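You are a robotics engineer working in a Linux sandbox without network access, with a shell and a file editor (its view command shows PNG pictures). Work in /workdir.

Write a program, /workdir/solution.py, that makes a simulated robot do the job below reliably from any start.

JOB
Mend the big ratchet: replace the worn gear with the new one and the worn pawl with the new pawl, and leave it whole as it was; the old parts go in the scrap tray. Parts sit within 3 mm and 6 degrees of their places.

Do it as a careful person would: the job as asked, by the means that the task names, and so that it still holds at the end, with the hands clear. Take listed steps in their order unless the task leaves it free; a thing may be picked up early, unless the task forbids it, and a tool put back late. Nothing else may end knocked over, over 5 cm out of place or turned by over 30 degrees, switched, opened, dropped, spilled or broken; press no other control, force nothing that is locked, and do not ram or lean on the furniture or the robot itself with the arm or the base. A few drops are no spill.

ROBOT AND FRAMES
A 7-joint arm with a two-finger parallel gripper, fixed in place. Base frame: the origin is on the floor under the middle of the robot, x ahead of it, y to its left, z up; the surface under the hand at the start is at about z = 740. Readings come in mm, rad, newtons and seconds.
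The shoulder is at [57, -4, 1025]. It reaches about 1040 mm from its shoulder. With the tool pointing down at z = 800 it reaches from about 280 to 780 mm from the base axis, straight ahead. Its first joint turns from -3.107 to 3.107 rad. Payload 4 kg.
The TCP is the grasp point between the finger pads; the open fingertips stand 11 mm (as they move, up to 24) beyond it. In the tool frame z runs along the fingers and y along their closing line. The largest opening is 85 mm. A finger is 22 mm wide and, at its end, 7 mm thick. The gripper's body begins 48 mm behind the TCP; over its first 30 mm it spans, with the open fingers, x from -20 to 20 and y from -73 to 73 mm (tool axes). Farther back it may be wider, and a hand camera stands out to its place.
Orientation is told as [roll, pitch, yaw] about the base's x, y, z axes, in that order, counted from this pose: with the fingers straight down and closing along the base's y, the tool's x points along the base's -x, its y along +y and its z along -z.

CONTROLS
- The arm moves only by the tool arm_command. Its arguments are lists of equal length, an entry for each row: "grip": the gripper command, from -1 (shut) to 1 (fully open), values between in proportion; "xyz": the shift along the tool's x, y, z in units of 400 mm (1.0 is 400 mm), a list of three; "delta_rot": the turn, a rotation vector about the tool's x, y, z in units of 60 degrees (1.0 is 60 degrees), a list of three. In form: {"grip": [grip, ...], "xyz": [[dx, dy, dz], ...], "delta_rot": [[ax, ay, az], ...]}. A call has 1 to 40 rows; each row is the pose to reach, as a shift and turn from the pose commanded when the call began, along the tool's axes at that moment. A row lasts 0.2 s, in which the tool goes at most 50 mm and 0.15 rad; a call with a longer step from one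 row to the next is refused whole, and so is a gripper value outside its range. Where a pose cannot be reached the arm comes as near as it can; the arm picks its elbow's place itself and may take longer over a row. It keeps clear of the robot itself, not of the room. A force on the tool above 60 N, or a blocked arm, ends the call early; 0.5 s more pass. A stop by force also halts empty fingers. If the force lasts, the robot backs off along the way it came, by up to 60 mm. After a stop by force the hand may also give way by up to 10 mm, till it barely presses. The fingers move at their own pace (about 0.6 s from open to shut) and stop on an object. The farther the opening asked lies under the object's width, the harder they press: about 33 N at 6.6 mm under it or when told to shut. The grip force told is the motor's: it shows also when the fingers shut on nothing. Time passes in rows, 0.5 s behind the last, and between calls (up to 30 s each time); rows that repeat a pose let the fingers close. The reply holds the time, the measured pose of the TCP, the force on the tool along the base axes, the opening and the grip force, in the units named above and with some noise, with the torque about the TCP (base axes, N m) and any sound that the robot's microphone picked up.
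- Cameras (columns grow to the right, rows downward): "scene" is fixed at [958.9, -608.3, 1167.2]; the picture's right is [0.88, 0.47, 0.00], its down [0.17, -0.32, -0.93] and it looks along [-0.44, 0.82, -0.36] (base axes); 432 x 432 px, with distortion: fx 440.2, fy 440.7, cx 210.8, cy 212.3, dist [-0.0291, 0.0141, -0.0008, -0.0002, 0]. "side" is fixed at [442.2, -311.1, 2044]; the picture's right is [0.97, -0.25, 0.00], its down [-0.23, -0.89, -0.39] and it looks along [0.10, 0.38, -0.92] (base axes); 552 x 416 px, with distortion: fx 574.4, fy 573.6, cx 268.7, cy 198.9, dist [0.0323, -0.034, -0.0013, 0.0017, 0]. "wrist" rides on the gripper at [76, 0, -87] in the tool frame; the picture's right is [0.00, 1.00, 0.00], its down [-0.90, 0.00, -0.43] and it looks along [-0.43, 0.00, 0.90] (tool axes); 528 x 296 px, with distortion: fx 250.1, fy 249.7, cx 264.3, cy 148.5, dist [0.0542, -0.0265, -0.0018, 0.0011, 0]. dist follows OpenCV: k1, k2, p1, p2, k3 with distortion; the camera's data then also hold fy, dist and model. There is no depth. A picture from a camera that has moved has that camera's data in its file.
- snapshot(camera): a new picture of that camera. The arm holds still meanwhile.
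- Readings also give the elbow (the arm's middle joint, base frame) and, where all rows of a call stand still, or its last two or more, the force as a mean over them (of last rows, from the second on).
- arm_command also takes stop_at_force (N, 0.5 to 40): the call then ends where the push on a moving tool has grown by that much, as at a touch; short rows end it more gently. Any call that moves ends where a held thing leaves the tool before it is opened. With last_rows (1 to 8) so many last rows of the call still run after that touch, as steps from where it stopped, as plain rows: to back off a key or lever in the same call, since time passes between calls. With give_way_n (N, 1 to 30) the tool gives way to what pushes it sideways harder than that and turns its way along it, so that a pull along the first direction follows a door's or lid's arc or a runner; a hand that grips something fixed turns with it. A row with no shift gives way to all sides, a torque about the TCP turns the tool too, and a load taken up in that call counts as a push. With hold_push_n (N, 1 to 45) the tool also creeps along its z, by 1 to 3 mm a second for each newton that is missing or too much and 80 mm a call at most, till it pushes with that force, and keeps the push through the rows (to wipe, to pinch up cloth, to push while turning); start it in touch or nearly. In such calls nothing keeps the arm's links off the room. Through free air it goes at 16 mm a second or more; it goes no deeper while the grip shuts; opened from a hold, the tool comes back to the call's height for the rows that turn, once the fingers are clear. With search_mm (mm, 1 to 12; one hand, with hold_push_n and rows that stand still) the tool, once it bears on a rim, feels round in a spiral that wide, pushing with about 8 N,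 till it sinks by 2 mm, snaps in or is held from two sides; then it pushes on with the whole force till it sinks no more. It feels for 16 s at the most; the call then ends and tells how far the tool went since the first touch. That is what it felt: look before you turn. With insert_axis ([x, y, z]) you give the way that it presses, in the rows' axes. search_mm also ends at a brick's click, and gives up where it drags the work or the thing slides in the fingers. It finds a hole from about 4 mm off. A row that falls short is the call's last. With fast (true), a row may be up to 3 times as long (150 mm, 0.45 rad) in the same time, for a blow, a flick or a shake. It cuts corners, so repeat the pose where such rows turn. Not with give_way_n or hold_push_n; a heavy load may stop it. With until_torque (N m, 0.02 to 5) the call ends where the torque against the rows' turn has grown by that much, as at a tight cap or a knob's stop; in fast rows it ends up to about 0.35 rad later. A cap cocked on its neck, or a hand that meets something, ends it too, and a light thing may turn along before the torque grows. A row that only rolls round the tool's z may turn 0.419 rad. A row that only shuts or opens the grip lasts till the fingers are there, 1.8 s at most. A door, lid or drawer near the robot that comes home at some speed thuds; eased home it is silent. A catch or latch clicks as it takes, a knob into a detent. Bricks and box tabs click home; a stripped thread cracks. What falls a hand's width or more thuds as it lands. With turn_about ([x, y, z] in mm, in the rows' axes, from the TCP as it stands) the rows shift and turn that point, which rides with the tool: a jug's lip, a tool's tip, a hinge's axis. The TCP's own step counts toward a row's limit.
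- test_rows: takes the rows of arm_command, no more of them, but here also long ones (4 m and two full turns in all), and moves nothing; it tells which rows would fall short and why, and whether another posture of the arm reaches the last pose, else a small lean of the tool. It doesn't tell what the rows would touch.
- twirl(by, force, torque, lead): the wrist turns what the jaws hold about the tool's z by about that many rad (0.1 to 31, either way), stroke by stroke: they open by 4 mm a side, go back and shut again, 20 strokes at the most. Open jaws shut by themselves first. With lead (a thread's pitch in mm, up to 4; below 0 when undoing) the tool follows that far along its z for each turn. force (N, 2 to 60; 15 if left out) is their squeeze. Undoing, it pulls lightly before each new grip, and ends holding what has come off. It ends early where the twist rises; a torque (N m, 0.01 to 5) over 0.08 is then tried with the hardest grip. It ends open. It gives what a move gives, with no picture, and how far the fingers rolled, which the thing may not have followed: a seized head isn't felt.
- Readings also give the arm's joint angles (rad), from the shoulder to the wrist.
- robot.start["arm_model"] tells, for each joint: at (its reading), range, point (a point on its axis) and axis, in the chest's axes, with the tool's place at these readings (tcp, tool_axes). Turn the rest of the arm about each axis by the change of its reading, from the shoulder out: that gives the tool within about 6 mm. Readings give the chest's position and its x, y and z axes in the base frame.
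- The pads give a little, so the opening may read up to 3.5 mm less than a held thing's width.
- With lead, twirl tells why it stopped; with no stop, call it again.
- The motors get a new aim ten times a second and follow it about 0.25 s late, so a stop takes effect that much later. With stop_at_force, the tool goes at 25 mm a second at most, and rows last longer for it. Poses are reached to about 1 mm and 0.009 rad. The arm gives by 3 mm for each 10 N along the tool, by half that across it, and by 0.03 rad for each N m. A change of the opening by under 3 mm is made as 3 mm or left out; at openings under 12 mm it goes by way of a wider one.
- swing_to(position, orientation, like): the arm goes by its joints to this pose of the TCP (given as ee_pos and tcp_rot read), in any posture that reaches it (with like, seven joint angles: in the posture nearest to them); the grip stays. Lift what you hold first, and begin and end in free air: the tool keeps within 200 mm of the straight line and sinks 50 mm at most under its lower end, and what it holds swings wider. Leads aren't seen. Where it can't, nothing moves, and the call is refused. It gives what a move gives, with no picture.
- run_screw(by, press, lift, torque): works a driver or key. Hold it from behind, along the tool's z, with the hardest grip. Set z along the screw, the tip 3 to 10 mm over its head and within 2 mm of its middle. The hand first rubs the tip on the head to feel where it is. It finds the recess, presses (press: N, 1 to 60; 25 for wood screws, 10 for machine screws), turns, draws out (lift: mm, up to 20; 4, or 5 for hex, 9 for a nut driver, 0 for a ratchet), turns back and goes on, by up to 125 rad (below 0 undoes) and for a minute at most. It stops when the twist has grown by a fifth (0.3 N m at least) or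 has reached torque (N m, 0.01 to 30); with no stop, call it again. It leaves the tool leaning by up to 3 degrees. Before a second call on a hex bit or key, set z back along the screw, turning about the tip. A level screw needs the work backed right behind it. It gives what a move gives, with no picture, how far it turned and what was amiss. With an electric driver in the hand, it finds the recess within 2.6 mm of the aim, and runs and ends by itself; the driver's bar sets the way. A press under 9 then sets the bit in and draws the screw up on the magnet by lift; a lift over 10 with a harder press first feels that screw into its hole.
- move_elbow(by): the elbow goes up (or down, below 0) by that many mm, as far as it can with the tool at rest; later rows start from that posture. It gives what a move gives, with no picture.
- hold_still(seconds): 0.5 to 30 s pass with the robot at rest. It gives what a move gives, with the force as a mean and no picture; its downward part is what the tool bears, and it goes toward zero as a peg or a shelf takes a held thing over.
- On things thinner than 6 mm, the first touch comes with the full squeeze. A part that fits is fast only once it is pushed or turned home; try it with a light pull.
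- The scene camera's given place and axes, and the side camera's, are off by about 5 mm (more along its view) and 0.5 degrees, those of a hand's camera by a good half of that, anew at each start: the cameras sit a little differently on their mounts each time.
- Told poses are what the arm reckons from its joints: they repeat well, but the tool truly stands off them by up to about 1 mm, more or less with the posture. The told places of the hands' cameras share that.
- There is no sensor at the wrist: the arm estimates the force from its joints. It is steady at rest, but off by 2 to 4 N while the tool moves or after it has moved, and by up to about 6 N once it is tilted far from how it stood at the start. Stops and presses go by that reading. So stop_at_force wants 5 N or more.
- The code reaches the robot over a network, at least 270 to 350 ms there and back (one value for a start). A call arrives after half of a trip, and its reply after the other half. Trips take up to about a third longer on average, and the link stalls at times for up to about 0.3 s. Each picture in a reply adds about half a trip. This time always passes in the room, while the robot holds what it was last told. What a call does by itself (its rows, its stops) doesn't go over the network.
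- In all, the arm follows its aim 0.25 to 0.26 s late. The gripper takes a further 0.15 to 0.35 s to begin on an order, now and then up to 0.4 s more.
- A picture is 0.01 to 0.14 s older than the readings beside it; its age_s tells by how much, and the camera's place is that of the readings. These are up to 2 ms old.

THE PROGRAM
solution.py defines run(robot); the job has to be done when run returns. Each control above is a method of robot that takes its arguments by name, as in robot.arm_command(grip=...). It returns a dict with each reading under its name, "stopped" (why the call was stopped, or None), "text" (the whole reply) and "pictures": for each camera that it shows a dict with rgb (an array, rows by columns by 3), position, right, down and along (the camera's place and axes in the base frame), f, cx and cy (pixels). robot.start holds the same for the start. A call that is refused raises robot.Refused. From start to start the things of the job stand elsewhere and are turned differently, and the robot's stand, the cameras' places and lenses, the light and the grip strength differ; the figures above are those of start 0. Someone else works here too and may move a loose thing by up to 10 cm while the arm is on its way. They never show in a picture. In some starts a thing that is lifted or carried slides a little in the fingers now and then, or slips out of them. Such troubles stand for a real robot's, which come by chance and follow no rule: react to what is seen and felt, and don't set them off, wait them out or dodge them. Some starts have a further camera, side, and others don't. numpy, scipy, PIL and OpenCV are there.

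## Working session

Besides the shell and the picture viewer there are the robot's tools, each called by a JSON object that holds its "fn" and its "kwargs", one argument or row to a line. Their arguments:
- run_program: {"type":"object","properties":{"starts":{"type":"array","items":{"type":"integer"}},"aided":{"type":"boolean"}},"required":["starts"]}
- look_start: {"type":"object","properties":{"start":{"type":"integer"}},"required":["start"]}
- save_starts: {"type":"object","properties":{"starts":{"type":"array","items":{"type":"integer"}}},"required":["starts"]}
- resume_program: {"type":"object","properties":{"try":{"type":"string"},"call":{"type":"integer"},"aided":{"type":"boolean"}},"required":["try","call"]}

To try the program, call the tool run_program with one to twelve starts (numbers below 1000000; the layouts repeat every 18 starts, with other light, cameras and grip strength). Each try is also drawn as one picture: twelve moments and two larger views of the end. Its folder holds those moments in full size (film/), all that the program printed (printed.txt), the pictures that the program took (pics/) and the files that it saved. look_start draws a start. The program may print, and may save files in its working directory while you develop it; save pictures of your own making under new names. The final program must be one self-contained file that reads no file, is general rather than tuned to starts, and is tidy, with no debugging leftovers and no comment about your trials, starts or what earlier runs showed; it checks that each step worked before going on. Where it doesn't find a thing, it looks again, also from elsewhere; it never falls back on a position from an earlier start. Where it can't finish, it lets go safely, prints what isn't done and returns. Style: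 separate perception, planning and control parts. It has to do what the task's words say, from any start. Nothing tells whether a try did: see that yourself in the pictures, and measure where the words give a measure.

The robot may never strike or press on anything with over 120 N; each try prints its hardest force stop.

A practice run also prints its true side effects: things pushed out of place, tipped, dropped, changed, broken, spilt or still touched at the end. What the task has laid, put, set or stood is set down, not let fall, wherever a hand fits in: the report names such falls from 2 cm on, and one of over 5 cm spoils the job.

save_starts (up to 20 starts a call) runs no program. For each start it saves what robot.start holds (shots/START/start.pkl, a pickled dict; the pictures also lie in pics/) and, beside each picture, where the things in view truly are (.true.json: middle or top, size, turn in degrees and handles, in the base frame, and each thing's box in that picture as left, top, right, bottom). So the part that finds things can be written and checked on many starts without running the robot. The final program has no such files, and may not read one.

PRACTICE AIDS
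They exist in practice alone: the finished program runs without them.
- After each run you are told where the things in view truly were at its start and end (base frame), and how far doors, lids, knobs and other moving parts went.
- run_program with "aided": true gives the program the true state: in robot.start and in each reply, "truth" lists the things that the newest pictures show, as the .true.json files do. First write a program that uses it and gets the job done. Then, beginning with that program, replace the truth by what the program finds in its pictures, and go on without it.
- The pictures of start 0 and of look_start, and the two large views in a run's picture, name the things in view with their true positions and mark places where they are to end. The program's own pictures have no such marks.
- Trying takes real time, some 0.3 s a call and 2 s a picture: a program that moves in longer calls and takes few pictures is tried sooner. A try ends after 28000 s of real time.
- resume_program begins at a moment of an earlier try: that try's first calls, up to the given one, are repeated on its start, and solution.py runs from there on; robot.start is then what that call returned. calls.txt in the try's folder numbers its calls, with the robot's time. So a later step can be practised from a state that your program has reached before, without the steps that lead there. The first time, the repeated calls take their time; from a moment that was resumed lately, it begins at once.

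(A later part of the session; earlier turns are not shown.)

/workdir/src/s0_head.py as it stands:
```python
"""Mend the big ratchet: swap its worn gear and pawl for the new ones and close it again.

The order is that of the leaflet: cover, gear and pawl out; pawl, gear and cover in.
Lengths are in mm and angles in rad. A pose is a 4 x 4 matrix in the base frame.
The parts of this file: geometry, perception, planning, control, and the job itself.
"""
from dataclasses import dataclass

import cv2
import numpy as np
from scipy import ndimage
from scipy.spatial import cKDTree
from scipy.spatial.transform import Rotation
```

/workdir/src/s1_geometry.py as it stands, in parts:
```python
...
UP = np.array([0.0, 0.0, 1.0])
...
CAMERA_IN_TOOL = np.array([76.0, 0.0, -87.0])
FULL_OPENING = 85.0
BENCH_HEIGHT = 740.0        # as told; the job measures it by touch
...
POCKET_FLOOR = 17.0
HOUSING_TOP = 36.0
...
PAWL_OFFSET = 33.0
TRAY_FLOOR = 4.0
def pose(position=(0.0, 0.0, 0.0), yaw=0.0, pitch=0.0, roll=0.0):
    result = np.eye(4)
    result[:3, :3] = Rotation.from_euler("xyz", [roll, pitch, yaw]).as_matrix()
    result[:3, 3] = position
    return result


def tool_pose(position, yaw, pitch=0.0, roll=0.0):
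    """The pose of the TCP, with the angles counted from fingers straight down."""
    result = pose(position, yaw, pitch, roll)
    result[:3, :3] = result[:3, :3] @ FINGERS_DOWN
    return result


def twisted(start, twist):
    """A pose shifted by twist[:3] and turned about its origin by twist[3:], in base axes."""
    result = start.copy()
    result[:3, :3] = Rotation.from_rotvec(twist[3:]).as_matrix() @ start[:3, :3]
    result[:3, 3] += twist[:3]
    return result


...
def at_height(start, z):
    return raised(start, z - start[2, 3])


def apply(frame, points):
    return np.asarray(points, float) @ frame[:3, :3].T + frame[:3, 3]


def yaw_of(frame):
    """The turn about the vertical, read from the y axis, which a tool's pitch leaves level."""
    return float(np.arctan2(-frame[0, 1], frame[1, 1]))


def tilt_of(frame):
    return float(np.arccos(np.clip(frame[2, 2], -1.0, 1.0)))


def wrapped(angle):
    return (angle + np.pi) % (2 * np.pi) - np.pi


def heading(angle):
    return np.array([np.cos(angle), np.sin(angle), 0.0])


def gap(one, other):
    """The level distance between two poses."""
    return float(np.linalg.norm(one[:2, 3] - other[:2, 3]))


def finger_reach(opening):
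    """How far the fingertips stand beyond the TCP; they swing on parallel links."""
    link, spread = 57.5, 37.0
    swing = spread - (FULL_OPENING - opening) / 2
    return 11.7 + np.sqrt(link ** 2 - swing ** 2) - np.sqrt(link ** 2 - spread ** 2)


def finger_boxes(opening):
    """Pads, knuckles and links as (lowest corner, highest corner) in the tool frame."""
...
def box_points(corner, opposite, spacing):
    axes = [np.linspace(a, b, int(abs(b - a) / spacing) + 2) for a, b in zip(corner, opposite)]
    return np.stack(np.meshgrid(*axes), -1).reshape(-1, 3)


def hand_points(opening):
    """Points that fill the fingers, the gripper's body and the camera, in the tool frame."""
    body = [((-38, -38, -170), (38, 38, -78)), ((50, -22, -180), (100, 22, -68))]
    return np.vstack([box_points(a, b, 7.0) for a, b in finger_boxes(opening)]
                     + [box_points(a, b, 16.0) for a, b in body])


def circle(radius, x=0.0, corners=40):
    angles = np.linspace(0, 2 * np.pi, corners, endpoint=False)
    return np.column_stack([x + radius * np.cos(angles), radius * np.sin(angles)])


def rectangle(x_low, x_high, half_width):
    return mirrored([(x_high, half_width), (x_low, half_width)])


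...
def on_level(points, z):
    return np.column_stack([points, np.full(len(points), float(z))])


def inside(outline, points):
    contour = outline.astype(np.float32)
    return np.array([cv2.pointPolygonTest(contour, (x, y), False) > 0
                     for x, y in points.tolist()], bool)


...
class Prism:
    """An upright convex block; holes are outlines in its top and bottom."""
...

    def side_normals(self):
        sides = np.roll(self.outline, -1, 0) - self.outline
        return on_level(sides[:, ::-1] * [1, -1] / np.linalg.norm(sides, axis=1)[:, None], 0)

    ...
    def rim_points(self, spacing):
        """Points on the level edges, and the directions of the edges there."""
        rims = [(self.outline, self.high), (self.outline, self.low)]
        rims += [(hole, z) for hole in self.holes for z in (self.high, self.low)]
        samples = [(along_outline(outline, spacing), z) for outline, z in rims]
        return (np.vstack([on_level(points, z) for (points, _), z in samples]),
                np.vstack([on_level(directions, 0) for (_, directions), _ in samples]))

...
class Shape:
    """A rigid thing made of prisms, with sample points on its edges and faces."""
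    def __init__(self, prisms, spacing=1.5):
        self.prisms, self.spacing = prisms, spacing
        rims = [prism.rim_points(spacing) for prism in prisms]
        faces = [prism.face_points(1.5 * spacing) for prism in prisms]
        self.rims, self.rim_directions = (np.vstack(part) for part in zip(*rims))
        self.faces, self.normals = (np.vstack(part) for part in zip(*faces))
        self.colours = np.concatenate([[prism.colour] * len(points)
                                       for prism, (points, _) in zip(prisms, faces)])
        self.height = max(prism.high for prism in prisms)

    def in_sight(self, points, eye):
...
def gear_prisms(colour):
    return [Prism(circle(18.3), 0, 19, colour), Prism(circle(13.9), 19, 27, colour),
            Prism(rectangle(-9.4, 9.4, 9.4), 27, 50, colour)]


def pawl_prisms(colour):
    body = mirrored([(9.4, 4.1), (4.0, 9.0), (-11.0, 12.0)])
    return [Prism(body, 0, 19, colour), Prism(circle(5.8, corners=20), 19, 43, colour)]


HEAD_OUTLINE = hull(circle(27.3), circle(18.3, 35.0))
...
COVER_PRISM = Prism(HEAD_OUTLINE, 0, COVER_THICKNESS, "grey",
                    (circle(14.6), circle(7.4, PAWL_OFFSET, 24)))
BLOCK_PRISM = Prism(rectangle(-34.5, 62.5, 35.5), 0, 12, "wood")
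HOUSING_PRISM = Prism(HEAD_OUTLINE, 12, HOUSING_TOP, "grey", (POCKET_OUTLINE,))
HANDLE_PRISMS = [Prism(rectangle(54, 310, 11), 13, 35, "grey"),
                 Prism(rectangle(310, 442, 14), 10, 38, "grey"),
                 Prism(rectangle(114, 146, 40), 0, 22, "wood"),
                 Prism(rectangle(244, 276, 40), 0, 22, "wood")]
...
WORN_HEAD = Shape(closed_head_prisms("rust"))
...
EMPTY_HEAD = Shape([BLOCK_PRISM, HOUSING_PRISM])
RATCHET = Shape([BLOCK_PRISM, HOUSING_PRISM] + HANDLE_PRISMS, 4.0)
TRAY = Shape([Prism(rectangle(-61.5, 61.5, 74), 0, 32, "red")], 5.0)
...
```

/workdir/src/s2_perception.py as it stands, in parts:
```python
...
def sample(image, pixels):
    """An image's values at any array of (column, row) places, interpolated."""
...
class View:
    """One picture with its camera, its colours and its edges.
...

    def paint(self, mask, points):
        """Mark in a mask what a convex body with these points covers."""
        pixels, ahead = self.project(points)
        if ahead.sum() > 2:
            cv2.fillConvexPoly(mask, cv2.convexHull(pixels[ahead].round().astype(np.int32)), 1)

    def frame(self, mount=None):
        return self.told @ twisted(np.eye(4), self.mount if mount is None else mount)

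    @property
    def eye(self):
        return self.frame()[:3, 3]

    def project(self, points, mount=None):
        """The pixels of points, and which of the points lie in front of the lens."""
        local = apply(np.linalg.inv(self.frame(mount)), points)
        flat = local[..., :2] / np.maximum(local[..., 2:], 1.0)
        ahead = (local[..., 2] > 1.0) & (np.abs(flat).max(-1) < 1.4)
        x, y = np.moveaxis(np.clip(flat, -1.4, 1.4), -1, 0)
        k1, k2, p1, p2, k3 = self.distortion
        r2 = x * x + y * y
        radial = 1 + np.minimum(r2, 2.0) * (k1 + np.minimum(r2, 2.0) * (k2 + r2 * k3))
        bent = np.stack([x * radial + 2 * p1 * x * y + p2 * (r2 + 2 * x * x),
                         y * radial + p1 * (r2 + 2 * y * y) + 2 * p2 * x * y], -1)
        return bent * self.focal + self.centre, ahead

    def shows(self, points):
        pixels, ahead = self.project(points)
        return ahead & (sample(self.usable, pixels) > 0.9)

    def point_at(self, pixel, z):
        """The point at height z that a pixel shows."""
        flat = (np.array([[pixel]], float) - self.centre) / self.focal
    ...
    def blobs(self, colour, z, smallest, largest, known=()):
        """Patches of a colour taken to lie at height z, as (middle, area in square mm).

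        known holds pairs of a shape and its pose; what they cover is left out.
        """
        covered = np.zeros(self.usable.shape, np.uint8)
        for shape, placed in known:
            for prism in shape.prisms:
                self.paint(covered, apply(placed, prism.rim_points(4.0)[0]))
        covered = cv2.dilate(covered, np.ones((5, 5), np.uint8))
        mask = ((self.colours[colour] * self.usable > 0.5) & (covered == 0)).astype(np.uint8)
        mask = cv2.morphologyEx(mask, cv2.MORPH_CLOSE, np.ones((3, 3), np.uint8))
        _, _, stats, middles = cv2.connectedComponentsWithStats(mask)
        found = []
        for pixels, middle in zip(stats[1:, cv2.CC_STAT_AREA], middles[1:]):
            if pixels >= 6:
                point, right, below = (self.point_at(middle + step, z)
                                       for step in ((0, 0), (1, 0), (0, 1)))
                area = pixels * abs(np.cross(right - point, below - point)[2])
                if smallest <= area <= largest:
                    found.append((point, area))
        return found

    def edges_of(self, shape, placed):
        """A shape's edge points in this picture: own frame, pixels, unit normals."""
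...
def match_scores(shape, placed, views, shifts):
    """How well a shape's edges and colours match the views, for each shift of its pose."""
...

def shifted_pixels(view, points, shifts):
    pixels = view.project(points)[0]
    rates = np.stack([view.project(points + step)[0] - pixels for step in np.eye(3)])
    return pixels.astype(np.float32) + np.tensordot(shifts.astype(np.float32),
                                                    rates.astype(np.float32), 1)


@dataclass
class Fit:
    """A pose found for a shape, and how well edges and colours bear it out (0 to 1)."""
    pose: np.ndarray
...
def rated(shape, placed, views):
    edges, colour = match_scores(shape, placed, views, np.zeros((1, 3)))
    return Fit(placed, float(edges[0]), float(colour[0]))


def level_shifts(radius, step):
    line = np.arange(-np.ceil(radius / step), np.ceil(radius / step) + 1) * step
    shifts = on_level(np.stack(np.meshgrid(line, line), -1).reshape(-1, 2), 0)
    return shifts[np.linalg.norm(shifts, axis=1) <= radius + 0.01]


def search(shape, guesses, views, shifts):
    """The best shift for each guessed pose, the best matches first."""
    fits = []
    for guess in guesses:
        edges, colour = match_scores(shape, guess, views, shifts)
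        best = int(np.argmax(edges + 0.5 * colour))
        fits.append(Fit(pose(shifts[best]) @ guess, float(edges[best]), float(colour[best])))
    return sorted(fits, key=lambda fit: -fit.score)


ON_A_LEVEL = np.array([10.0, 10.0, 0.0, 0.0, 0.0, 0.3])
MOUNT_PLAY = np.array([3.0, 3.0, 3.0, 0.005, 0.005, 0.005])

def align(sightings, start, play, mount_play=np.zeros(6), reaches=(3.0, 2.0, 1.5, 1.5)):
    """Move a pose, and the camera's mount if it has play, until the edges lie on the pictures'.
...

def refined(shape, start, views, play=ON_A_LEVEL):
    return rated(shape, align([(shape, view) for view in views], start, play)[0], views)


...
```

```bash
cd /workdir && mkdir -p old && cp -r src old/src_v1 && python3 - <<'E'
p='src/s0_head.py'; s=open(p).read()
s=s.replace("from dataclasses import dataclass\n","import copy\nfrom dataclasses import dataclass\n").replace("from scipy.spatial import cKDTree\n","")
open(p,'w').write(s)

p='src/s1_geometry.py'; s=open(p).read()
s=s.replace('''def finger_reach(opening):''','''def angle_between(one, other):
    return float(Rotation.from_matrix(one[:3, :3].T @ other[:3, :3]).magnitude())


def turns_of(start, count, sweep=2 * np.pi):
    """A pose turned about the vertical through its origin, in even steps."""
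    return [twisted(start, np.r_[np.zeros(5), sweep * i / count]) for i in range(count)]


def finger_reach(opening):''')
a=s.index("def hand_points"); b=s.index("def circle")
s=s[:a]+'''def hand_points(opening):
    """Points that fill the fingers and, with a margin, the body, camera and wrist (tool frame)."""
    bulk = [((-46, -46, -170), (46, 46, -74)), ((44, -30, -180), (108, 30, -62)),
            ((-58, -58, -370), (58, 58, -170))]
    return np.vstack([box_points(a, b, 7.0) for a, b in finger_boxes(opening)]
                     + [box_points(a, b, 24.0) for a, b in bulk])


'''+s[b:]
s=s.replace('''    def side_normals(self):''','''    def corners(self):
        return np.vstack([on_level(self.outline, self.low), on_level(self.outline, self.high)])

    def side_normals(self):''')
s=s.replace('''        self.height = max(prism.high for prism in prisms)
''','''        self.corners = np.vstack([prism.corners() for prism in prisms])
        self.middle = (self.corners.min(0) + self.corners.max(0)) / 2
        self.height = float(self.corners[:, 2].max())
''')
a=s.index("RATCHET = Shape(")
s=s[:a]+'''RATCHET = Shape([BLOCK_PRISM, HOUSING_PRISM, Prism(HEAD_OUTLINE, 12, POCKET_FLOOR, "grey")]
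                + HANDLE_PRISMS, 2.5)
TRAY_INSIDE = rectangle(-57.5, 57.5, 70)
TRAY = Shape([Prism(rectangle(-61.5, 61.5, 74), 0, 32, "red")], 5.0)
HOLLOW_TRAY = Shape([Prism(rectangle(-61.5, 61.5, 74), 0, 32, "red", (TRAY_INSIDE,)),
                     Prism(TRAY_INSIDE, 0, TRAY_FLOOR, "red")], 2.5)


@dataclass
class Pinch:
    """A spot on a part's axis by which it can be held."""
    height: float
    width: float            # between the pads
    turns: int              # into how many even turns about the axis the grips fall


@dataclass(eq=False)
class Part:
    """A loose part of the ratchet, and how it is held and seated."""
    name: str
    shape: Shape
    colour: str
    seat: np.ndarray        # its pose in the ratchet's frame
    pinches: tuple          # the first is the one to work with
    tip_height: float       # of the fingertips over its foot, when it is held standing
    symmetry: int           # how often it looks the same in a full turn

    @property
    def flat(self):
        return self.shape.height < 10


def gear(name, colour):
    return Part(name, Shape(gear_prisms(colour), 1.3), colour, pose([0, 0, POCKET_FLOOR]),
                (Pinch(43.0, 19.0, 4), Pinch(9.5, 37.0, 24)), tip_height=29.0, symmetry=4)


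def pawl(name, colour):
    return Part(name, Shape(pawl_prisms(colour), 1.0), colour, pose([PAWL_OFFSET, 0, POCKET_FLOOR]),
                (Pinch(35.5, 12.0, 36), Pinch(9.5, 22.0, 4)), tip_height=21.0, symmetry=1)


WORN_GEAR, NEW_GEAR = gear("worn gear", "rust"), gear("new gear", "grey")
WORN_PAWL, NEW_PAWL = pawl("worn pawl", "rust"), pawl("new pawl", "grey")
COVER = Part("cover", Shape([COVER_PRISM]), "grey", pose([0, 0, HOUSING_TOP]),
             (Pinch(4.0, 55.0, 2),), tip_height=1.5, symmetry=1)


class Relief:
    """Heights on a square grid over the bench; its rows run along y."""
    CELL = 2.0
    SIZE = 500

    def __init__(self, middle, heights):
        self.middle = middle
        self.corner = middle[:2] - self.CELL * self.SIZE / 2
        self.heights = np.array(np.broadcast_to(heights, (self.SIZE, self.SIZE)), np.float32)

    def points(self):
        """The middles of all cells, at their heights."""
        line = self.CELL * np.arange(self.SIZE)
        return np.dstack([*np.meshgrid(line + self.corner[0], line + self.corner[1]), self.heights])

    def cells(self, points):
        places = np.rint((points[..., :2] - self.corner) / self.CELL)
        return np.clip(places, 0, self.SIZE - 1).astype(np.int32)

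    def under(self, points):
        cells = self.cells(points)
        return self.heights[cells[..., 1], cells[..., 0]]

    def add(self, shape, placed):
        for prism in shape.prisms:
            corners = apply(placed, prism.corners())
            mask = np.zeros(self.heights.shape, np.uint8)
            cv2.fillConvexPoly(mask, cv2.convexHull(self.cells(corners)), 1)
            for hole in prism.holes:
                cv2.fillPoly(mask, [self.cells(apply(placed, on_level(hole, prism.high)))], 0)
            self.heights[mask > 0] = np.maximum(self.heights[mask > 0], corners[:, 2].max())

    def widened(self, by):
        """The relief with every thing wider by some mm, or narrower if that is below 0."""
        size = 2 * round(abs(by) / self.CELL) + 1
        disc = cv2.getStructuringElement(cv2.MORPH_ELLIPSE, (size, size))
        return Relief(self.middle, (cv2.dilate if by > 0 else cv2.erode)(self.heights, disc))

    def sloped(self, steepness):
        """The relief with its walls turned into steep slopes, so that nearness shows as height."""
        heights = self.heights
        for _ in range(8):
            around = cv2.dilate(heights, np.ones((3, 3), np.uint8))
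            heights = np.maximum(heights, around - steepness * self.CELL)
        return Relief(self.middle, heights)

    def clearance(self, points):
        """How far the points along the last but one axis could sink before one of them touches."""
        return (points[..., 2] - self.under(points)).min(-1)
'''
open(p,'w').write(s)

p='src/s2_perception.py'; s=open(p).read()
a=s.index("    def paint(self"); b=s.index("    def frame(self")
s=s[:a]+'''    def paint(self, mask, points):
        """Mark in a mask what a convex body with these points covers."""
        pixels, ahead = self.project(points)
        if ahead.sum() > 2:
            cv2.fillConvexPoly(mask, cv2.convexHull(pixels[ahead].round().astype(np.int32)), 1)

    def covered(self, known, colour=None):
        """The pixels of known things (pairs of a shape and its pose), or of one colour of them."""
        mask = np.zeros(self.usable.shape, np.uint8)
        for shape, placed in known:
            for prism in shape.prisms:
                if colour in (None, prism.colour):
                    self.paint(mask, apply(placed, prism.rim_points(4.0)[0]))
        return cv2.dilate(mask, np.ones((5, 5), np.uint8)) > 0

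    def apart_from(self, known, blur=0.0):
        """This view with the edges and colours of known things toned down, and maybe blurred."""
        outlines = np.zeros(self.usable.shape, np.uint8)
        for shape, placed in known:
            _, pixels, normals = self.edges_of(shape, placed)
            strokes = pixels[:, None] + normals[:, None, ::-1] * [[2, -2], [-2, 2]]
            cv2.polylines(outlines, strokes.round().astype(np.int32), False, 1, 3)
        view = copy.copy(self)
        view.edge_field = self.edge_field * (self.usable * (1 - 0.8 * outlines))[..., None]
        view.edge_field = view.edge_field.astype(np.float32)
        if blur:
            view.edge_field = blur * cv2.GaussianBlur(view.edge_field, (0, 0), blur)
        view.colours = {colour: np.where(self.covered(known, colour), share / 2, share)
                        for colour, share in self.colours.items()}
        return view

'''+s[b:]
s=s.replace('''        """Patches of a colour taken to lie at height z, as (middle, area in square mm).

        known holds pairs of a shape and its pose; what they cover is left out.
        """
        covered = np.zeros(self.usable.shape, np.uint8)
        for shape, placed in known:
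            for prism in shape.prisms:
                self.paint(covered, apply(placed, prism.rim_points(4.0)[0]))
        covered = cv2.dilate(covered, np.ones((5, 5), np.uint8))
        mask = ((self.colours[colour] * self.usable > 0.5) & (covered == 0)).astype(np.uint8)
''','''        """Patches of a colour beside known things, taken to lie at height z: (middle, area)."""
        mask = (self.colours[colour] * self.usable > 0.5) & ~self.covered(known, colour)
        mask = mask.astype(np.uint8)
''')
a=s.index("def shifted_pixels"); b=s.index("@dataclass\nclass Fit")
s=s[:a]+'''def shifted_pixels(view, points, shifts):
    """The pixels of points after each of the shifts; the lens's distortion is held fixed."""
    frame = view.frame()
    local = apply(np.linalg.inv(frame), points)
    bend = view.project(points)[0] - view.focal * local[:, :2] / local[:, 2:]
    moved = local.astype(np.float32) + (shifts @ frame[:3, :3]).astype(np.float32)[:, None]
    return moved[..., :2] / moved[..., 2:] * view.focal.astype(np.float32) + bend.astype(np.float32)


'''+s[b:]
a=s.index("def search("); b=s.index("ON_A_LEVEL =")
s=s[:a]+'''def search(shape, guesses, views, shifts, supports=None):
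    """The best shift for each guessed pose, the best matches first.

    With a relief of supports, each shifted pose is also raised or lowered till it rests on them.
    """
    fits = []
    for guess in guesses:
        tried = shifts
        if supports:
            points = apply(guess, shape.rims[::3]) + shifts[:, None]
            tried = shifts - supports.clearance(points)[:, None] * UP
        edges, colour = match_scores(shape, guess, views, tried)
        best = int(np.argmax(edges + 0.5 * colour))
        fits.append(Fit(pose(tried[best]) @ guess, float(edges[best]), float(colour[best])))
    return sorted(fits, key=lambda fit: -fit.score)


'''+s[b:]
s=s.replace("MOUNT_PLAY =","IN_SPACE = np.array([8.0, 8.0, 8.0, 0.3, 0.3, 0.3])\nMOUNT_PLAY =")
a=s.index("def refined(")
s=s[:a]+'''def refined(shape, start, views, play=ON_A_LEVEL, reaches=(3.0, 2.0, 1.5, 1.5)):
    placed, _ = align([(shape, view) for view in views], start, play, reaches=reaches)
    return rated(shape, placed, views)


def best_of(fits):
    return max(fits, key=lambda fit: fit.score, default=None)


def locate(shape, guesses, views, shifts, supports=None, tries=3):
    """The best level fit of a shape near any of the guessed poses."""
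    rough = search(shape, guesses, views, shifts, supports)[:tries]
    return best_of(refined(shape, fit.pose, views) for fit in rough)


def first_calibration(shape, guess, views):
    """A rough pose and mount from views taken from opposite sides, each fitted on its own."""
    own = [locate(shape, [guess], [view], level_shifts(16, 1.5)).pose for view in views]
    rows = [np.hstack([np.eye(3), -view.told[:3, :3]])[:2] for view in views]
    prior = np.hstack([np.zeros((3, 3)), 0.2 * np.eye(3)])
    solution = np.linalg.lstsq(np.vstack(rows + [prior]),
                               np.concatenate([placed[:2, 3] for placed in own] + [np.zeros(3)]),
                               rcond=None)[0]
    return pose([*solution[:2], guess[2, 3]], yaw_of(own[0])), np.r_[solution[3:], np.zeros(3)]


def find_head(view, bench_height):
    """The ratchet's head among the rust-coloured patches of a view, or None."""
    best = best_of(locate(WORN_HEAD, turns_of(pose([*point[:2], bench_height]), 24), [view],
                          level_shifts(24, 3), tries=2)
                   for point, _ in view.blobs("rust", bench_height + 55, 150, 3000))
    return best if best and best.edges > 0.35 and best.colour > 0.5 else None


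def find_tray(view, bench_height):
    """The scrap tray among the red patches of a view, or None."""
    best = best_of(locate(TRAY, turns_of(pose([*point[:2], bench_height]), 18, np.pi), [view],
                          level_shifts(48, 4), tries=2)
                   for point, _ in view.blobs("red", bench_height + 15, 5000, 60000))
    return best if best and best.edges > 0.35 and best.colour > 0.6 else None


def centred(part, turned, point):
    """A pose of a part, shifted so that the part's middle is at a point."""
    return pose(point - apply(turned, part.shape.middle)) @ turned


def find_standing(part, point, views, supports, step):
    """The best fit of a part that stands upright near a point."""
    turns = turns_of(pose(), round(72 / step / part.symmetry), 2 * np.pi / part.symmetry)
    return locate(part.shape, [centred(part, turned, point) for turned in turns], views,
                  level_shifts(11 * step, step), supports)


def tumbled_turns(part):
    """The orientations in which a part may come to lie, in even steps."""
    step = np.radians(18)
    spins = turns_of(pose(), 20 if part.flat else 8 // part.symmetry, 2 * np.pi / part.symmetry)
    for tilt in step * np.arange(4 if part.flat else 11):
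        for towards in turns_of(pose(pitch=tilt), max(1, round(2 * np.pi * np.sin(tilt) / step))):
            yield from (towards @ spin for spin in spins)


def find_tumbled(part, point, views, supports, known):
    """The best fit of a part that lies near a point in any way. The last two views look aslant."""
    coarse = Shape(part.shape.prisms, 3.5)
    rough = search(coarse, [centred(part, turned, point) for turned in tumbled_turns(part)],
                   [view.apart_from(known, 2.2) for view in views[-2:]], level_shifts(33, 3), supports)
    views = [view.apart_from(known) for view in views]
    better = sorted((refined(coarse, fit.pose, views, IN_SPACE, (7, 5, 4, 3, 2)) for fit in rough[:40]),
                    key=lambda fit: -fit.score)
    return best_of(refined(part.shape, fit.pose, views, IN_SPACE, (4, 3, 2, 2, 1.5, 1.5))
                   for fit in better[:6])


def find_slide(part, expected, view):
    """By how many mm a held part hangs lower in the fingers than expected."""
    fit = search(part.shape, [expected], [view], np.outer(np.arange(-24, 2, 0.5), UP))[0]
    return expected[2, 3] - fit.pose[2, 3]


def bare_bench(views, points):
    """At which points of the bench's plane any of the views sees wood."""
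    return np.any([view.shows(points) & (sample(view.colours["wood"], view.project(points)[0]) > 0.6)
                   for view in views], axis=0)
'''
open(p,'w').write(s)
E
cat > src/s3_planning.py <<'E'


# ======================================================================================
# Planning: what stands where, and poses and paths that keep clear of it
# ======================================================================================

SHOULDER = np.array([57.0, -4.0, 1025.0])
WRIST_BEHIND_TCP = 310.0
EASY_REACH = (340.0, 700.0)     # from the shoulder to the wrist
NEAREST_REACH = 290.0           # from the base's axis to the TCP
WRIST_ROLL_LIMIT = 2.85
LEAN_RANGE = np.radians([-25, 65])      # pitch near the bench; the camera is up when it is over 0
SELF_RIGHTING = np.radians(26)          # a part let go with less tilt settles on its foot
TRAVEL_HEIGHT = 122.0           # of the TCP over the bench; the fingers then clear every part
CARRY_CLEARANCE = 22.0          # under a held part, which may slide down in the fingers
FINGER_ROOM = 14.0              # by which the fingers open wider than a part
ALL_YAWS = np.radians(np.arange(0, 360, 30))


class Bench:
    """What is known of the bench and of the things on it."""

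    def __init__(self):
        self.height = BENCH_HEIGHT
        self.ratchet = None
        self.tray = None
        self.parts = {}         # the last known pose of each part
        self.strange = 0.0      # for each cell of a relief: how deep it lies in an unknown area

    def things(self, without=None):
        """Pairs of a shape and its pose."""
        known = [(RATCHET, self.ratchet), (HOLLOW_TRAY, self.tray)]
        known += [(part.shape, placed) for part, placed in self.parts.items() if part is not without]
        return [(shape, placed) for shape, placed in known if placed is not None]

    def seat_of(self, part):
        return self.ratchet @ part.seat

    def middle_of(self, part):
        return apply(self.parts[part], part.shape.middle)

    def ground(self, extra=0.0):
        return Relief(np.round(self.ratchet[:3, 3] / 10) * 10, self.height + extra)

    def relief(self, without=None):
        relief = self.ground()
        for shape, placed in self.things(without):
            relief.add(shape, placed)
        return relief

    def supports(self, part):
        """What a part may rest on, a little narrowed so that it finds its way into the pocket."""
        return self.relief(part).widened(-2)

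    def obstacles(self, without=None):
        """All that is in the way. Unknown areas count as slopes, like the leaflet on its stand."""
        relief = self.relief(without).sloped(4.0)
        slopes = self.ground(1.5 * np.clip(self.strange - 5, 0, 180))
        return Relief(relief.middle, np.maximum(relief.heights, slopes.heights))

    def map_surroundings(self, views):
        explained = self.relief().widened(20).heights > self.height + 1
        bare = bare_bench(views, self.ground().points())
        self.strange = Relief.CELL * ndimage.distance_transform_edt(~(bare | explained))

    def is_strange(self, point):
        return self.ground(self.strange).under(point) > self.height + 12

    def in_tray(self, part):
        middle = apply(np.linalg.inv(self.tray), self.middle_of(part))
        return bool(inside(TRAY_INSIDE, middle[None, :2])[0]) and middle[2] < 34

    def set_aside(self, part):
        """Whether a part stands on the bench itself, well away from the ratchet's head."""
        placed = self.parts[part]
        return stands(placed) and placed[2, 3] < self.height + 2 and gap(placed, self.ratchet) > 100

    def seated(self, part):
        placed, seat = self.parts[part], self.seat_of(part)
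        turn = wrapped(part.symmetry * (yaw_of(placed) - yaw_of(seat))) / part.symmetry
        return (stands(placed) and np.linalg.norm(placed[:3, 3] - seat[:3, 3]) < 2.5
                and abs(turn) < np.radians(3))


def stands(placed):
    return tilt_of(placed) < np.radians(1)


# ---- poses of the arm ------------------------------------------------------------------

def overreach(tool):
    """By how many mm a tool pose lies outside what the arm reaches with ease."""
    distance = np.linalg.norm(apply(tool, [0, 0, -WRIST_BEHIND_TCP]) - SHOULDER)
    return max(0.0, EASY_REACH[0] - distance, distance - EASY_REACH[1],
               NEAREST_REACH - np.linalg.norm(tool[:2, 3]))


def azimuth(point):
    """The direction in which a point lies from the shoulder."""
    return float(np.arctan2(*(point - SHOULDER)[1::-1]))


def lean_and_yaw(tool):
    """Split a tool's orientation into a lean (a level rotation vector) after a yaw."""
    back = -tool[:3, 2]
    axis = np.cross(UP, back)
    lean = axis * np.arctan2(np.linalg.norm(axis), back[2]) / max(np.linalg.norm(axis), 1e-9)
    return lean, yaw_of(Rotation.from_rotvec(-lean).as_matrix() @ tool[:3, :3])


def wrist_turn(start, roll, goal):
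    """The yaw from start to goal that the last joint, now at roll, allows; and its new angle."""
    turn = wrapped(lean_and_yaw(goal)[1] - lean_and_yaw(start)[1])
    before, after = (azimuth(apply(tool, [0, 0, -WRIST_BEHIND_TCP])) for tool in (start, goal))
    new_roll = roll + turn - wrapped(after - before)
    if abs(new_roll) > np.pi:
        turn, new_roll = (angle - 2 * np.pi * np.sign(new_roll) for angle in (turn, new_roll))
    return turn, new_roll


def glide(start, goal, step, turn=None):
    """Poses from start (left out) to goal along a line, at most step mm apart."""
    (lean, yaw), (end_lean, end_yaw) = lean_and_yaw(start), lean_and_yaw(goal)
    turn = wrapped(end_yaw - yaw) if turn is None else turn
    shift = goal[:3, 3] - start[:3, 3]
    count = int(max(np.linalg.norm(shift) / step,
                    (abs(turn) + np.linalg.norm(end_lean - lean)) / 0.135)) + 1
    return [twisted(tool_pose(start[:3, 3] + share * shift, yaw + share * turn),
                    np.r_[0, 0, 0, lean + share * (end_lean - lean)])
            for share in np.arange(1, count + 1) / count]


def drawn_back(tool, by):
    return tool @ pose([0, 0, -by])


@dataclass
class Option:
    """A tool pose to choose from, with its own cost and the opening that the fingers will have."""
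    tool: np.ndarray
    cost: float = 0.0
    opening: float = FULL_OPENING


def best_option(options, bench, without, arm_pose, roll):
    """The option that is cheapest when reach, the wrist's turn and clearance are counted too."""
    obstacles = bench.obstacles(without) if bench.ratchet is not None else None
    hands = {opening: hand_points(opening) for opening in {option.opening for option in options}}
    best, least = None, np.inf
    for option in sorted(options, key=lambda option: option.cost):
        if option.cost >= least:
            break
        tool = option.tool
        turn, new_roll = wrist_turn(arm_pose, roll, tool)
        above = at_height(tool, max(tool[2, 3], bench.height + TRAVEL_HEIGHT))
        cost = (option.cost + 0.3 * abs(turn) + 60 * max(0.0, abs(new_roll) - WRIST_ROLL_LIMIT)
                + max(overreach(tool), overreach(above)))
        if obstacles:
            clearance = obstacles.clearance(apply(tool, hands[option.opening]))
            cost += 25 * max(0.0, 1.2 - clearance) + 0.2 * max(0.0, 8 - clearance)
        if cost < least:
            best, least = option, cost
    return best


# ---- where to look from ----------------------------------------------------------------

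def viewing_pose(point, distance, yaw, slant, pitch=0.0):
    """The tool pose from which the camera sees a point at slant from the fingers' direction."""
    tool = tool_pose([0, 0, 0], yaw, pitch)
    sight = distance * np.array([-np.sin(slant), 0.0, np.cos(slant)])
    return pose(point - apply(tool, CAMERA_IN_TOOL + sight)) @ tool


def wide_views(point, distance, yaws):
    return [Option(viewing_pose(point, distance, yaw, np.radians(20), np.radians(pitch)),
                   abs(pitch - 20) / 5) for yaw in yaws for pitch in (20, 10, 0, -10)]


def close_views(point, lowest, yaws, slant):
    """Poses that look down on a point from near by, with the TCP not under a lowest height."""
    options = []
    for yaw in yaws:
        for pitch in (0, 10, -10, 20):
            for distance in range(150, 260, 10):
                tool = viewing_pose(point, distance, yaw, slant, np.radians(pitch))
                if tool[2, 3] >= lowest:
                    break
            options.append(Option(tool, abs(pitch) / 2))
    return options


def places_around(point, distance):
    """A point, and four others at a distance to its sides, behind it and before it."""
    ahead = azimuth(point)
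    return [point] + [point + distance * heading(ahead + turn)
                      for turn in (np.pi / 2, -np.pi / 2, 0, np.pi)]


# ---- how to hold a part and where to put it --------------------------------------------

def standing_grips(part, placed):
    """Grips on a standing part that are fit to seat it; leaning ones reach farther."""
    pinch = part.pinches[0]
    options = []
    for turn in wrapped(np.linspace(0, 2 * np.pi, pinch.turns, endpoint=False)):
        for pitch in np.radians([0] if part.flat else [0, 10, -10, 20]):
            tips = tool_pose([0, 0, part.tip_height + 11 * abs(np.sin(pitch))], turn, pitch)
            options.append(Option(drawn_back(placed @ tips, finger_reach(pinch.width)),
                                  30 * abs(pitch) + (abs(turn) if part.symmetry == 1 else 0.0),
                                  pinch.width + FINGER_ROOM))
    return options


def tumbled_grips(part, placed):
    """Grips on a part that lies anyhow. Those with which it can be stood up are cheaper."""
    options = []
    for rank, pinch in enumerate(part.pinches):
        pitches = np.radians(np.arange(-180, 180, 10) if rank else np.arange(-110, 111, 10))
        for turn in np.linspace(0, 2 * np.pi, pinch.turns, endpoint=False):
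            for pitch in pitches:
                spot = placed @ tool_pose([0, 0, pinch.height], turn, pitch)
                lean = np.pi - tilt_of(spot)
                tilt_left = abs(pitch - np.clip(pitch, *LEAN_RANGE))
                if lean > np.radians(45):
                    continue
                for depth in (2.5, 1.0) if part.flat else (10.0, 7.0, 4.0, 2.0):
                    cost = (6 * lean + 20 * abs(spot[2, 1]) - 0.7 * depth + 15 * rank
                            + (15 * tilt_left if tilt_left < SELF_RIGHTING else 25))
                    options.append(Option(drawn_back(spot, finger_reach(pinch.width) - depth),
                                          cost + 7, pinch.width + FINGER_ROOM))
    return options


def free_places(bench, part, near, count=4):
    """Some points of bare bench with room around them, within easy reach and close to near."""
    taken = (bench.relief(part).heights > bench.height + 1) | (bench.strange > 5)
    room = Relief.CELL * ndimage.distance_transform_edt(~taken)
    points = bench.ground().points()
    reach = np.linalg.norm((points - SHOULDER)[..., :2], axis=2)
    cost = (np.linalg.norm((points - near)[..., :2], axis=2) + 10 * np.maximum(72 - room, 0)
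            + 10 * np.maximum(reach - 580, 0) + 10 * np.maximum(350 - reach, 0))
    places = []
    for _ in range(count):
        best = np.unravel_index(np.argmin(cost), cost.shape)
        places.append((points[best], cost[best] / 20))
        cost[np.linalg.norm(points - points[best], axis=2) < 50] = np.inf
    return places


def tray_places(bench, part):
    """Points on the tray's floor; those near another part cost more."""
    others = [bench.middle_of(other) for other in bench.parts if other is not part]
    points = apply(bench.tray, [[0, y, TRAY_FLOOR] for y in (30, -30)])
    return [(point, sum(max(0.0, 55 - np.linalg.norm((other - point)[:2])) for other in others))
            for point in points]


def ways_to_set_down(part, held, opening, places):
    """Tool poses that set a held part down at one of the places, on its foot if that can be."""
    options = []
    for pitch in np.arange(LEAN_RANGE[0], LEAN_RANGE[1] + 0.01, np.radians(5)):
        tilt = tilt_of(tool_pose([0, 0, 0], 0, pitch) @ held)
        cost = 3 * abs(pitch) + (40 * tilt if tilt < SELF_RIGHTING else 40 + 10 * abs(tilt - 1.7))
        for yaw in ALL_YAWS:
            tool = tool_pose([0, 0, 0], yaw, pitch)
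            foot = apply(tool @ held, part.shape.middle)
            foot[2] = apply(tool @ held, part.shape.corners)[:, 2].min()
            options += [Option(pose(point - foot) @ tool, cost + extra, opening)
                        for point, extra in places]
    return options


def ways_to_seat(part, held, opening, seat):
    return [Option(turned @ np.linalg.inv(held), 0.0, opening)
            for turned in turns_of(seat, part.symmetry)]


def carrying_path(bench, part, held, opening, start, goal, turn):
    """Tool poses that take a held part from start to over goal, low over what lies between."""
    line = [start] + glide(start, goal, 14.0, turn)
    obstacles = bench.obstacles(part).widened(8)
    load, hand = apply(held, part.shape.rims), hand_points(opening)
    heights = [tool[2, 3] + max(CARRY_CLEARANCE - obstacles.clearance(apply(tool, load)),
                                10 - obstacles.clearance(apply(tool, hand))) for tool in line]
    heights = ndimage.maximum_filter1d(heights, 3, mode="nearest")
    rises = np.abs(np.subtract.outer(np.arange(len(line)), np.arange(len(line))))
    heights = np.max(heights - 18.0 * rises, axis=1)
    line = [at_height(tool, z) for tool, z in zip(line, heights)]
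    return glide(start, line[0], 8.0) + line[1:]
E
cat > src/s4_control.py <<'E'


# ======================================================================================
# Control: moving the arm by poses in the base frame
# ======================================================================================

class Setback(Exception):
    """A step did not work; it may be tried again."""


class OutOfReach(Setback):
    """The arm fell short of a pose."""


class Arm:
    """Keeps track of the commanded pose, and turns paths into rows."""

    def __init__(self, robot):
        self.robot = robot
        self.reading = robot.start
        self.aim = self.measured
        self.grip = 1.0
        self.mount = np.zeros(6)
        self.sounds = ""

    @property
    def measured(self):
        roll, pitch, yaw = self.reading["tcp_rot"]
        return tool_pose(self.reading["ee_pos"], yaw, pitch, roll)

    @property
    def opening(self):
        return self.reading["opening"]

    @property
    def roll(self):
        return self.reading["joint angles"][6]

    @property
    def upward_force(self):
        return self.reading["force"][2]

    def set_opening(self, opening):
        """Choose the opening for the moves to come."""
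        self.grip = float(np.clip(2 * opening / FULL_OPENING - 1, -1, 1))

    def open_to(self, opening):
        self.set_opening(opening)
        self.follow([self.aim] * 4)

    def follow(self, path, **options):
        """Run through a list of poses. Returns why the arm was stopped, or None."""
        while path:
            steps = [np.linalg.inv(self.aim) @ target for target in path[:40]]
            turns = [Rotation.from_matrix(step[:3, :3]).as_rotvec() for step in steps]
            count = next((i for i, turn in enumerate(turns) if np.linalg.norm(turn) > 2.9), len(steps))
            try:
                self.reading = self.robot.arm_command(
                    grip=[self.grip] * count,
                    xyz=[(step[:3, 3] / 400).tolist() for step in steps[:count]],
                    delta_rot=[(turn / np.radians(60)).tolist() for turn in turns[:count]], **options)
            except self.robot.Refused as refusal:
                raise Setback(f"a move was refused: {refusal}") from refusal
            self.sounds += "".join(line for line in self.reading["text"].splitlines()
                                   if line.startswith("heard"))
            if self.reading["stopped"]:
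                self.aim = self.aim_after_stop(path[:count])
                return self.reading["stopped"]
            if "out of reach" in self.reading["text"]:
                self.aim = self.measured
                raise OutOfReach("the arm fell short of a pose")
            self.aim, path = path[count - 1], path[count:]
        return None

    def aim_after_stop(self, path):
        """Where the commanded pose lies after a stopped call: on the path, or as measured."""
        if "row's line" not in self.reading["stopped"]:
            return self.measured
        corners = [self.aim] + path
        fine = [target for pair in zip(corners, corners[1:]) for target in glide(*pair, 0.1)]
        return min([self.aim] + fine,
                   key=lambda target: np.linalg.norm(target[:3, 3] - self.measured[:3, 3]))

    def run(self, path):
        """Run through a path in free air, and come to rest at its end."""
        stopped = self.follow(path + path[-1:])
        if stopped:
            raise Setback(stopped.split(";")[0].split(": ", 1)[-1])
        if np.linalg.norm(self.measured[:3, 3] - self.aim[:3, 3]) > 2.5:
            self.follow([self.aim] * 2)

    def move(self, goal, step=20.0):
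        self.run(glide(self.aim, goal, step))

    def withdraw(self, by):
        """Draw the empty hand back. Fingers that come off a thing may stop the call once."""
        goal = drawn_back(self.aim, by)
        if self.follow(glide(self.aim, goal, 10.0)):
            self.move(goal, 10.0)

    def travel(self, goal, height):
        """Go to a pose by way of a safe height, turning the way that the wrist allows."""
        above = at_height(self.aim, max(self.aim[2, 3], height))
        beyond = at_height(goal, max(goal[2, 3], height))
        turn = wrist_turn(self.aim, self.roll, goal)[0]
        self.run(glide(self.aim, above, 20.0) + glide(above, beyond, 35.0, turn)
                 + glide(beyond, goal, 20.0))

    def settle_at(self, goal):
        """Go to a nearby pose, and take out what the readings show to be amiss."""
        self.move(goal, 10.0)
        for _ in range(2):
            miss = goal[:3, 3] - self.measured[:3, 3]
            if np.linalg.norm(miss[:2]) < 0.5:
                break
            self.move(pose(0.7 * miss) @ self.aim)

    def feel(self, shift, force=6.0):
        """Move slowly by up to a shift. Returns whether the arm was stopped on the way."""
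        return bool(self.follow(glide(self.aim, pose(shift) @ self.aim, 2.5), stop_at_force=force))

    def look(self):
        picture = self.robot.snapshot(camera="wrist")["pictures"]["wrist"]
        return View(picture, self.mount, self.measured, self.opening)
E
```

```text
(no output)
```

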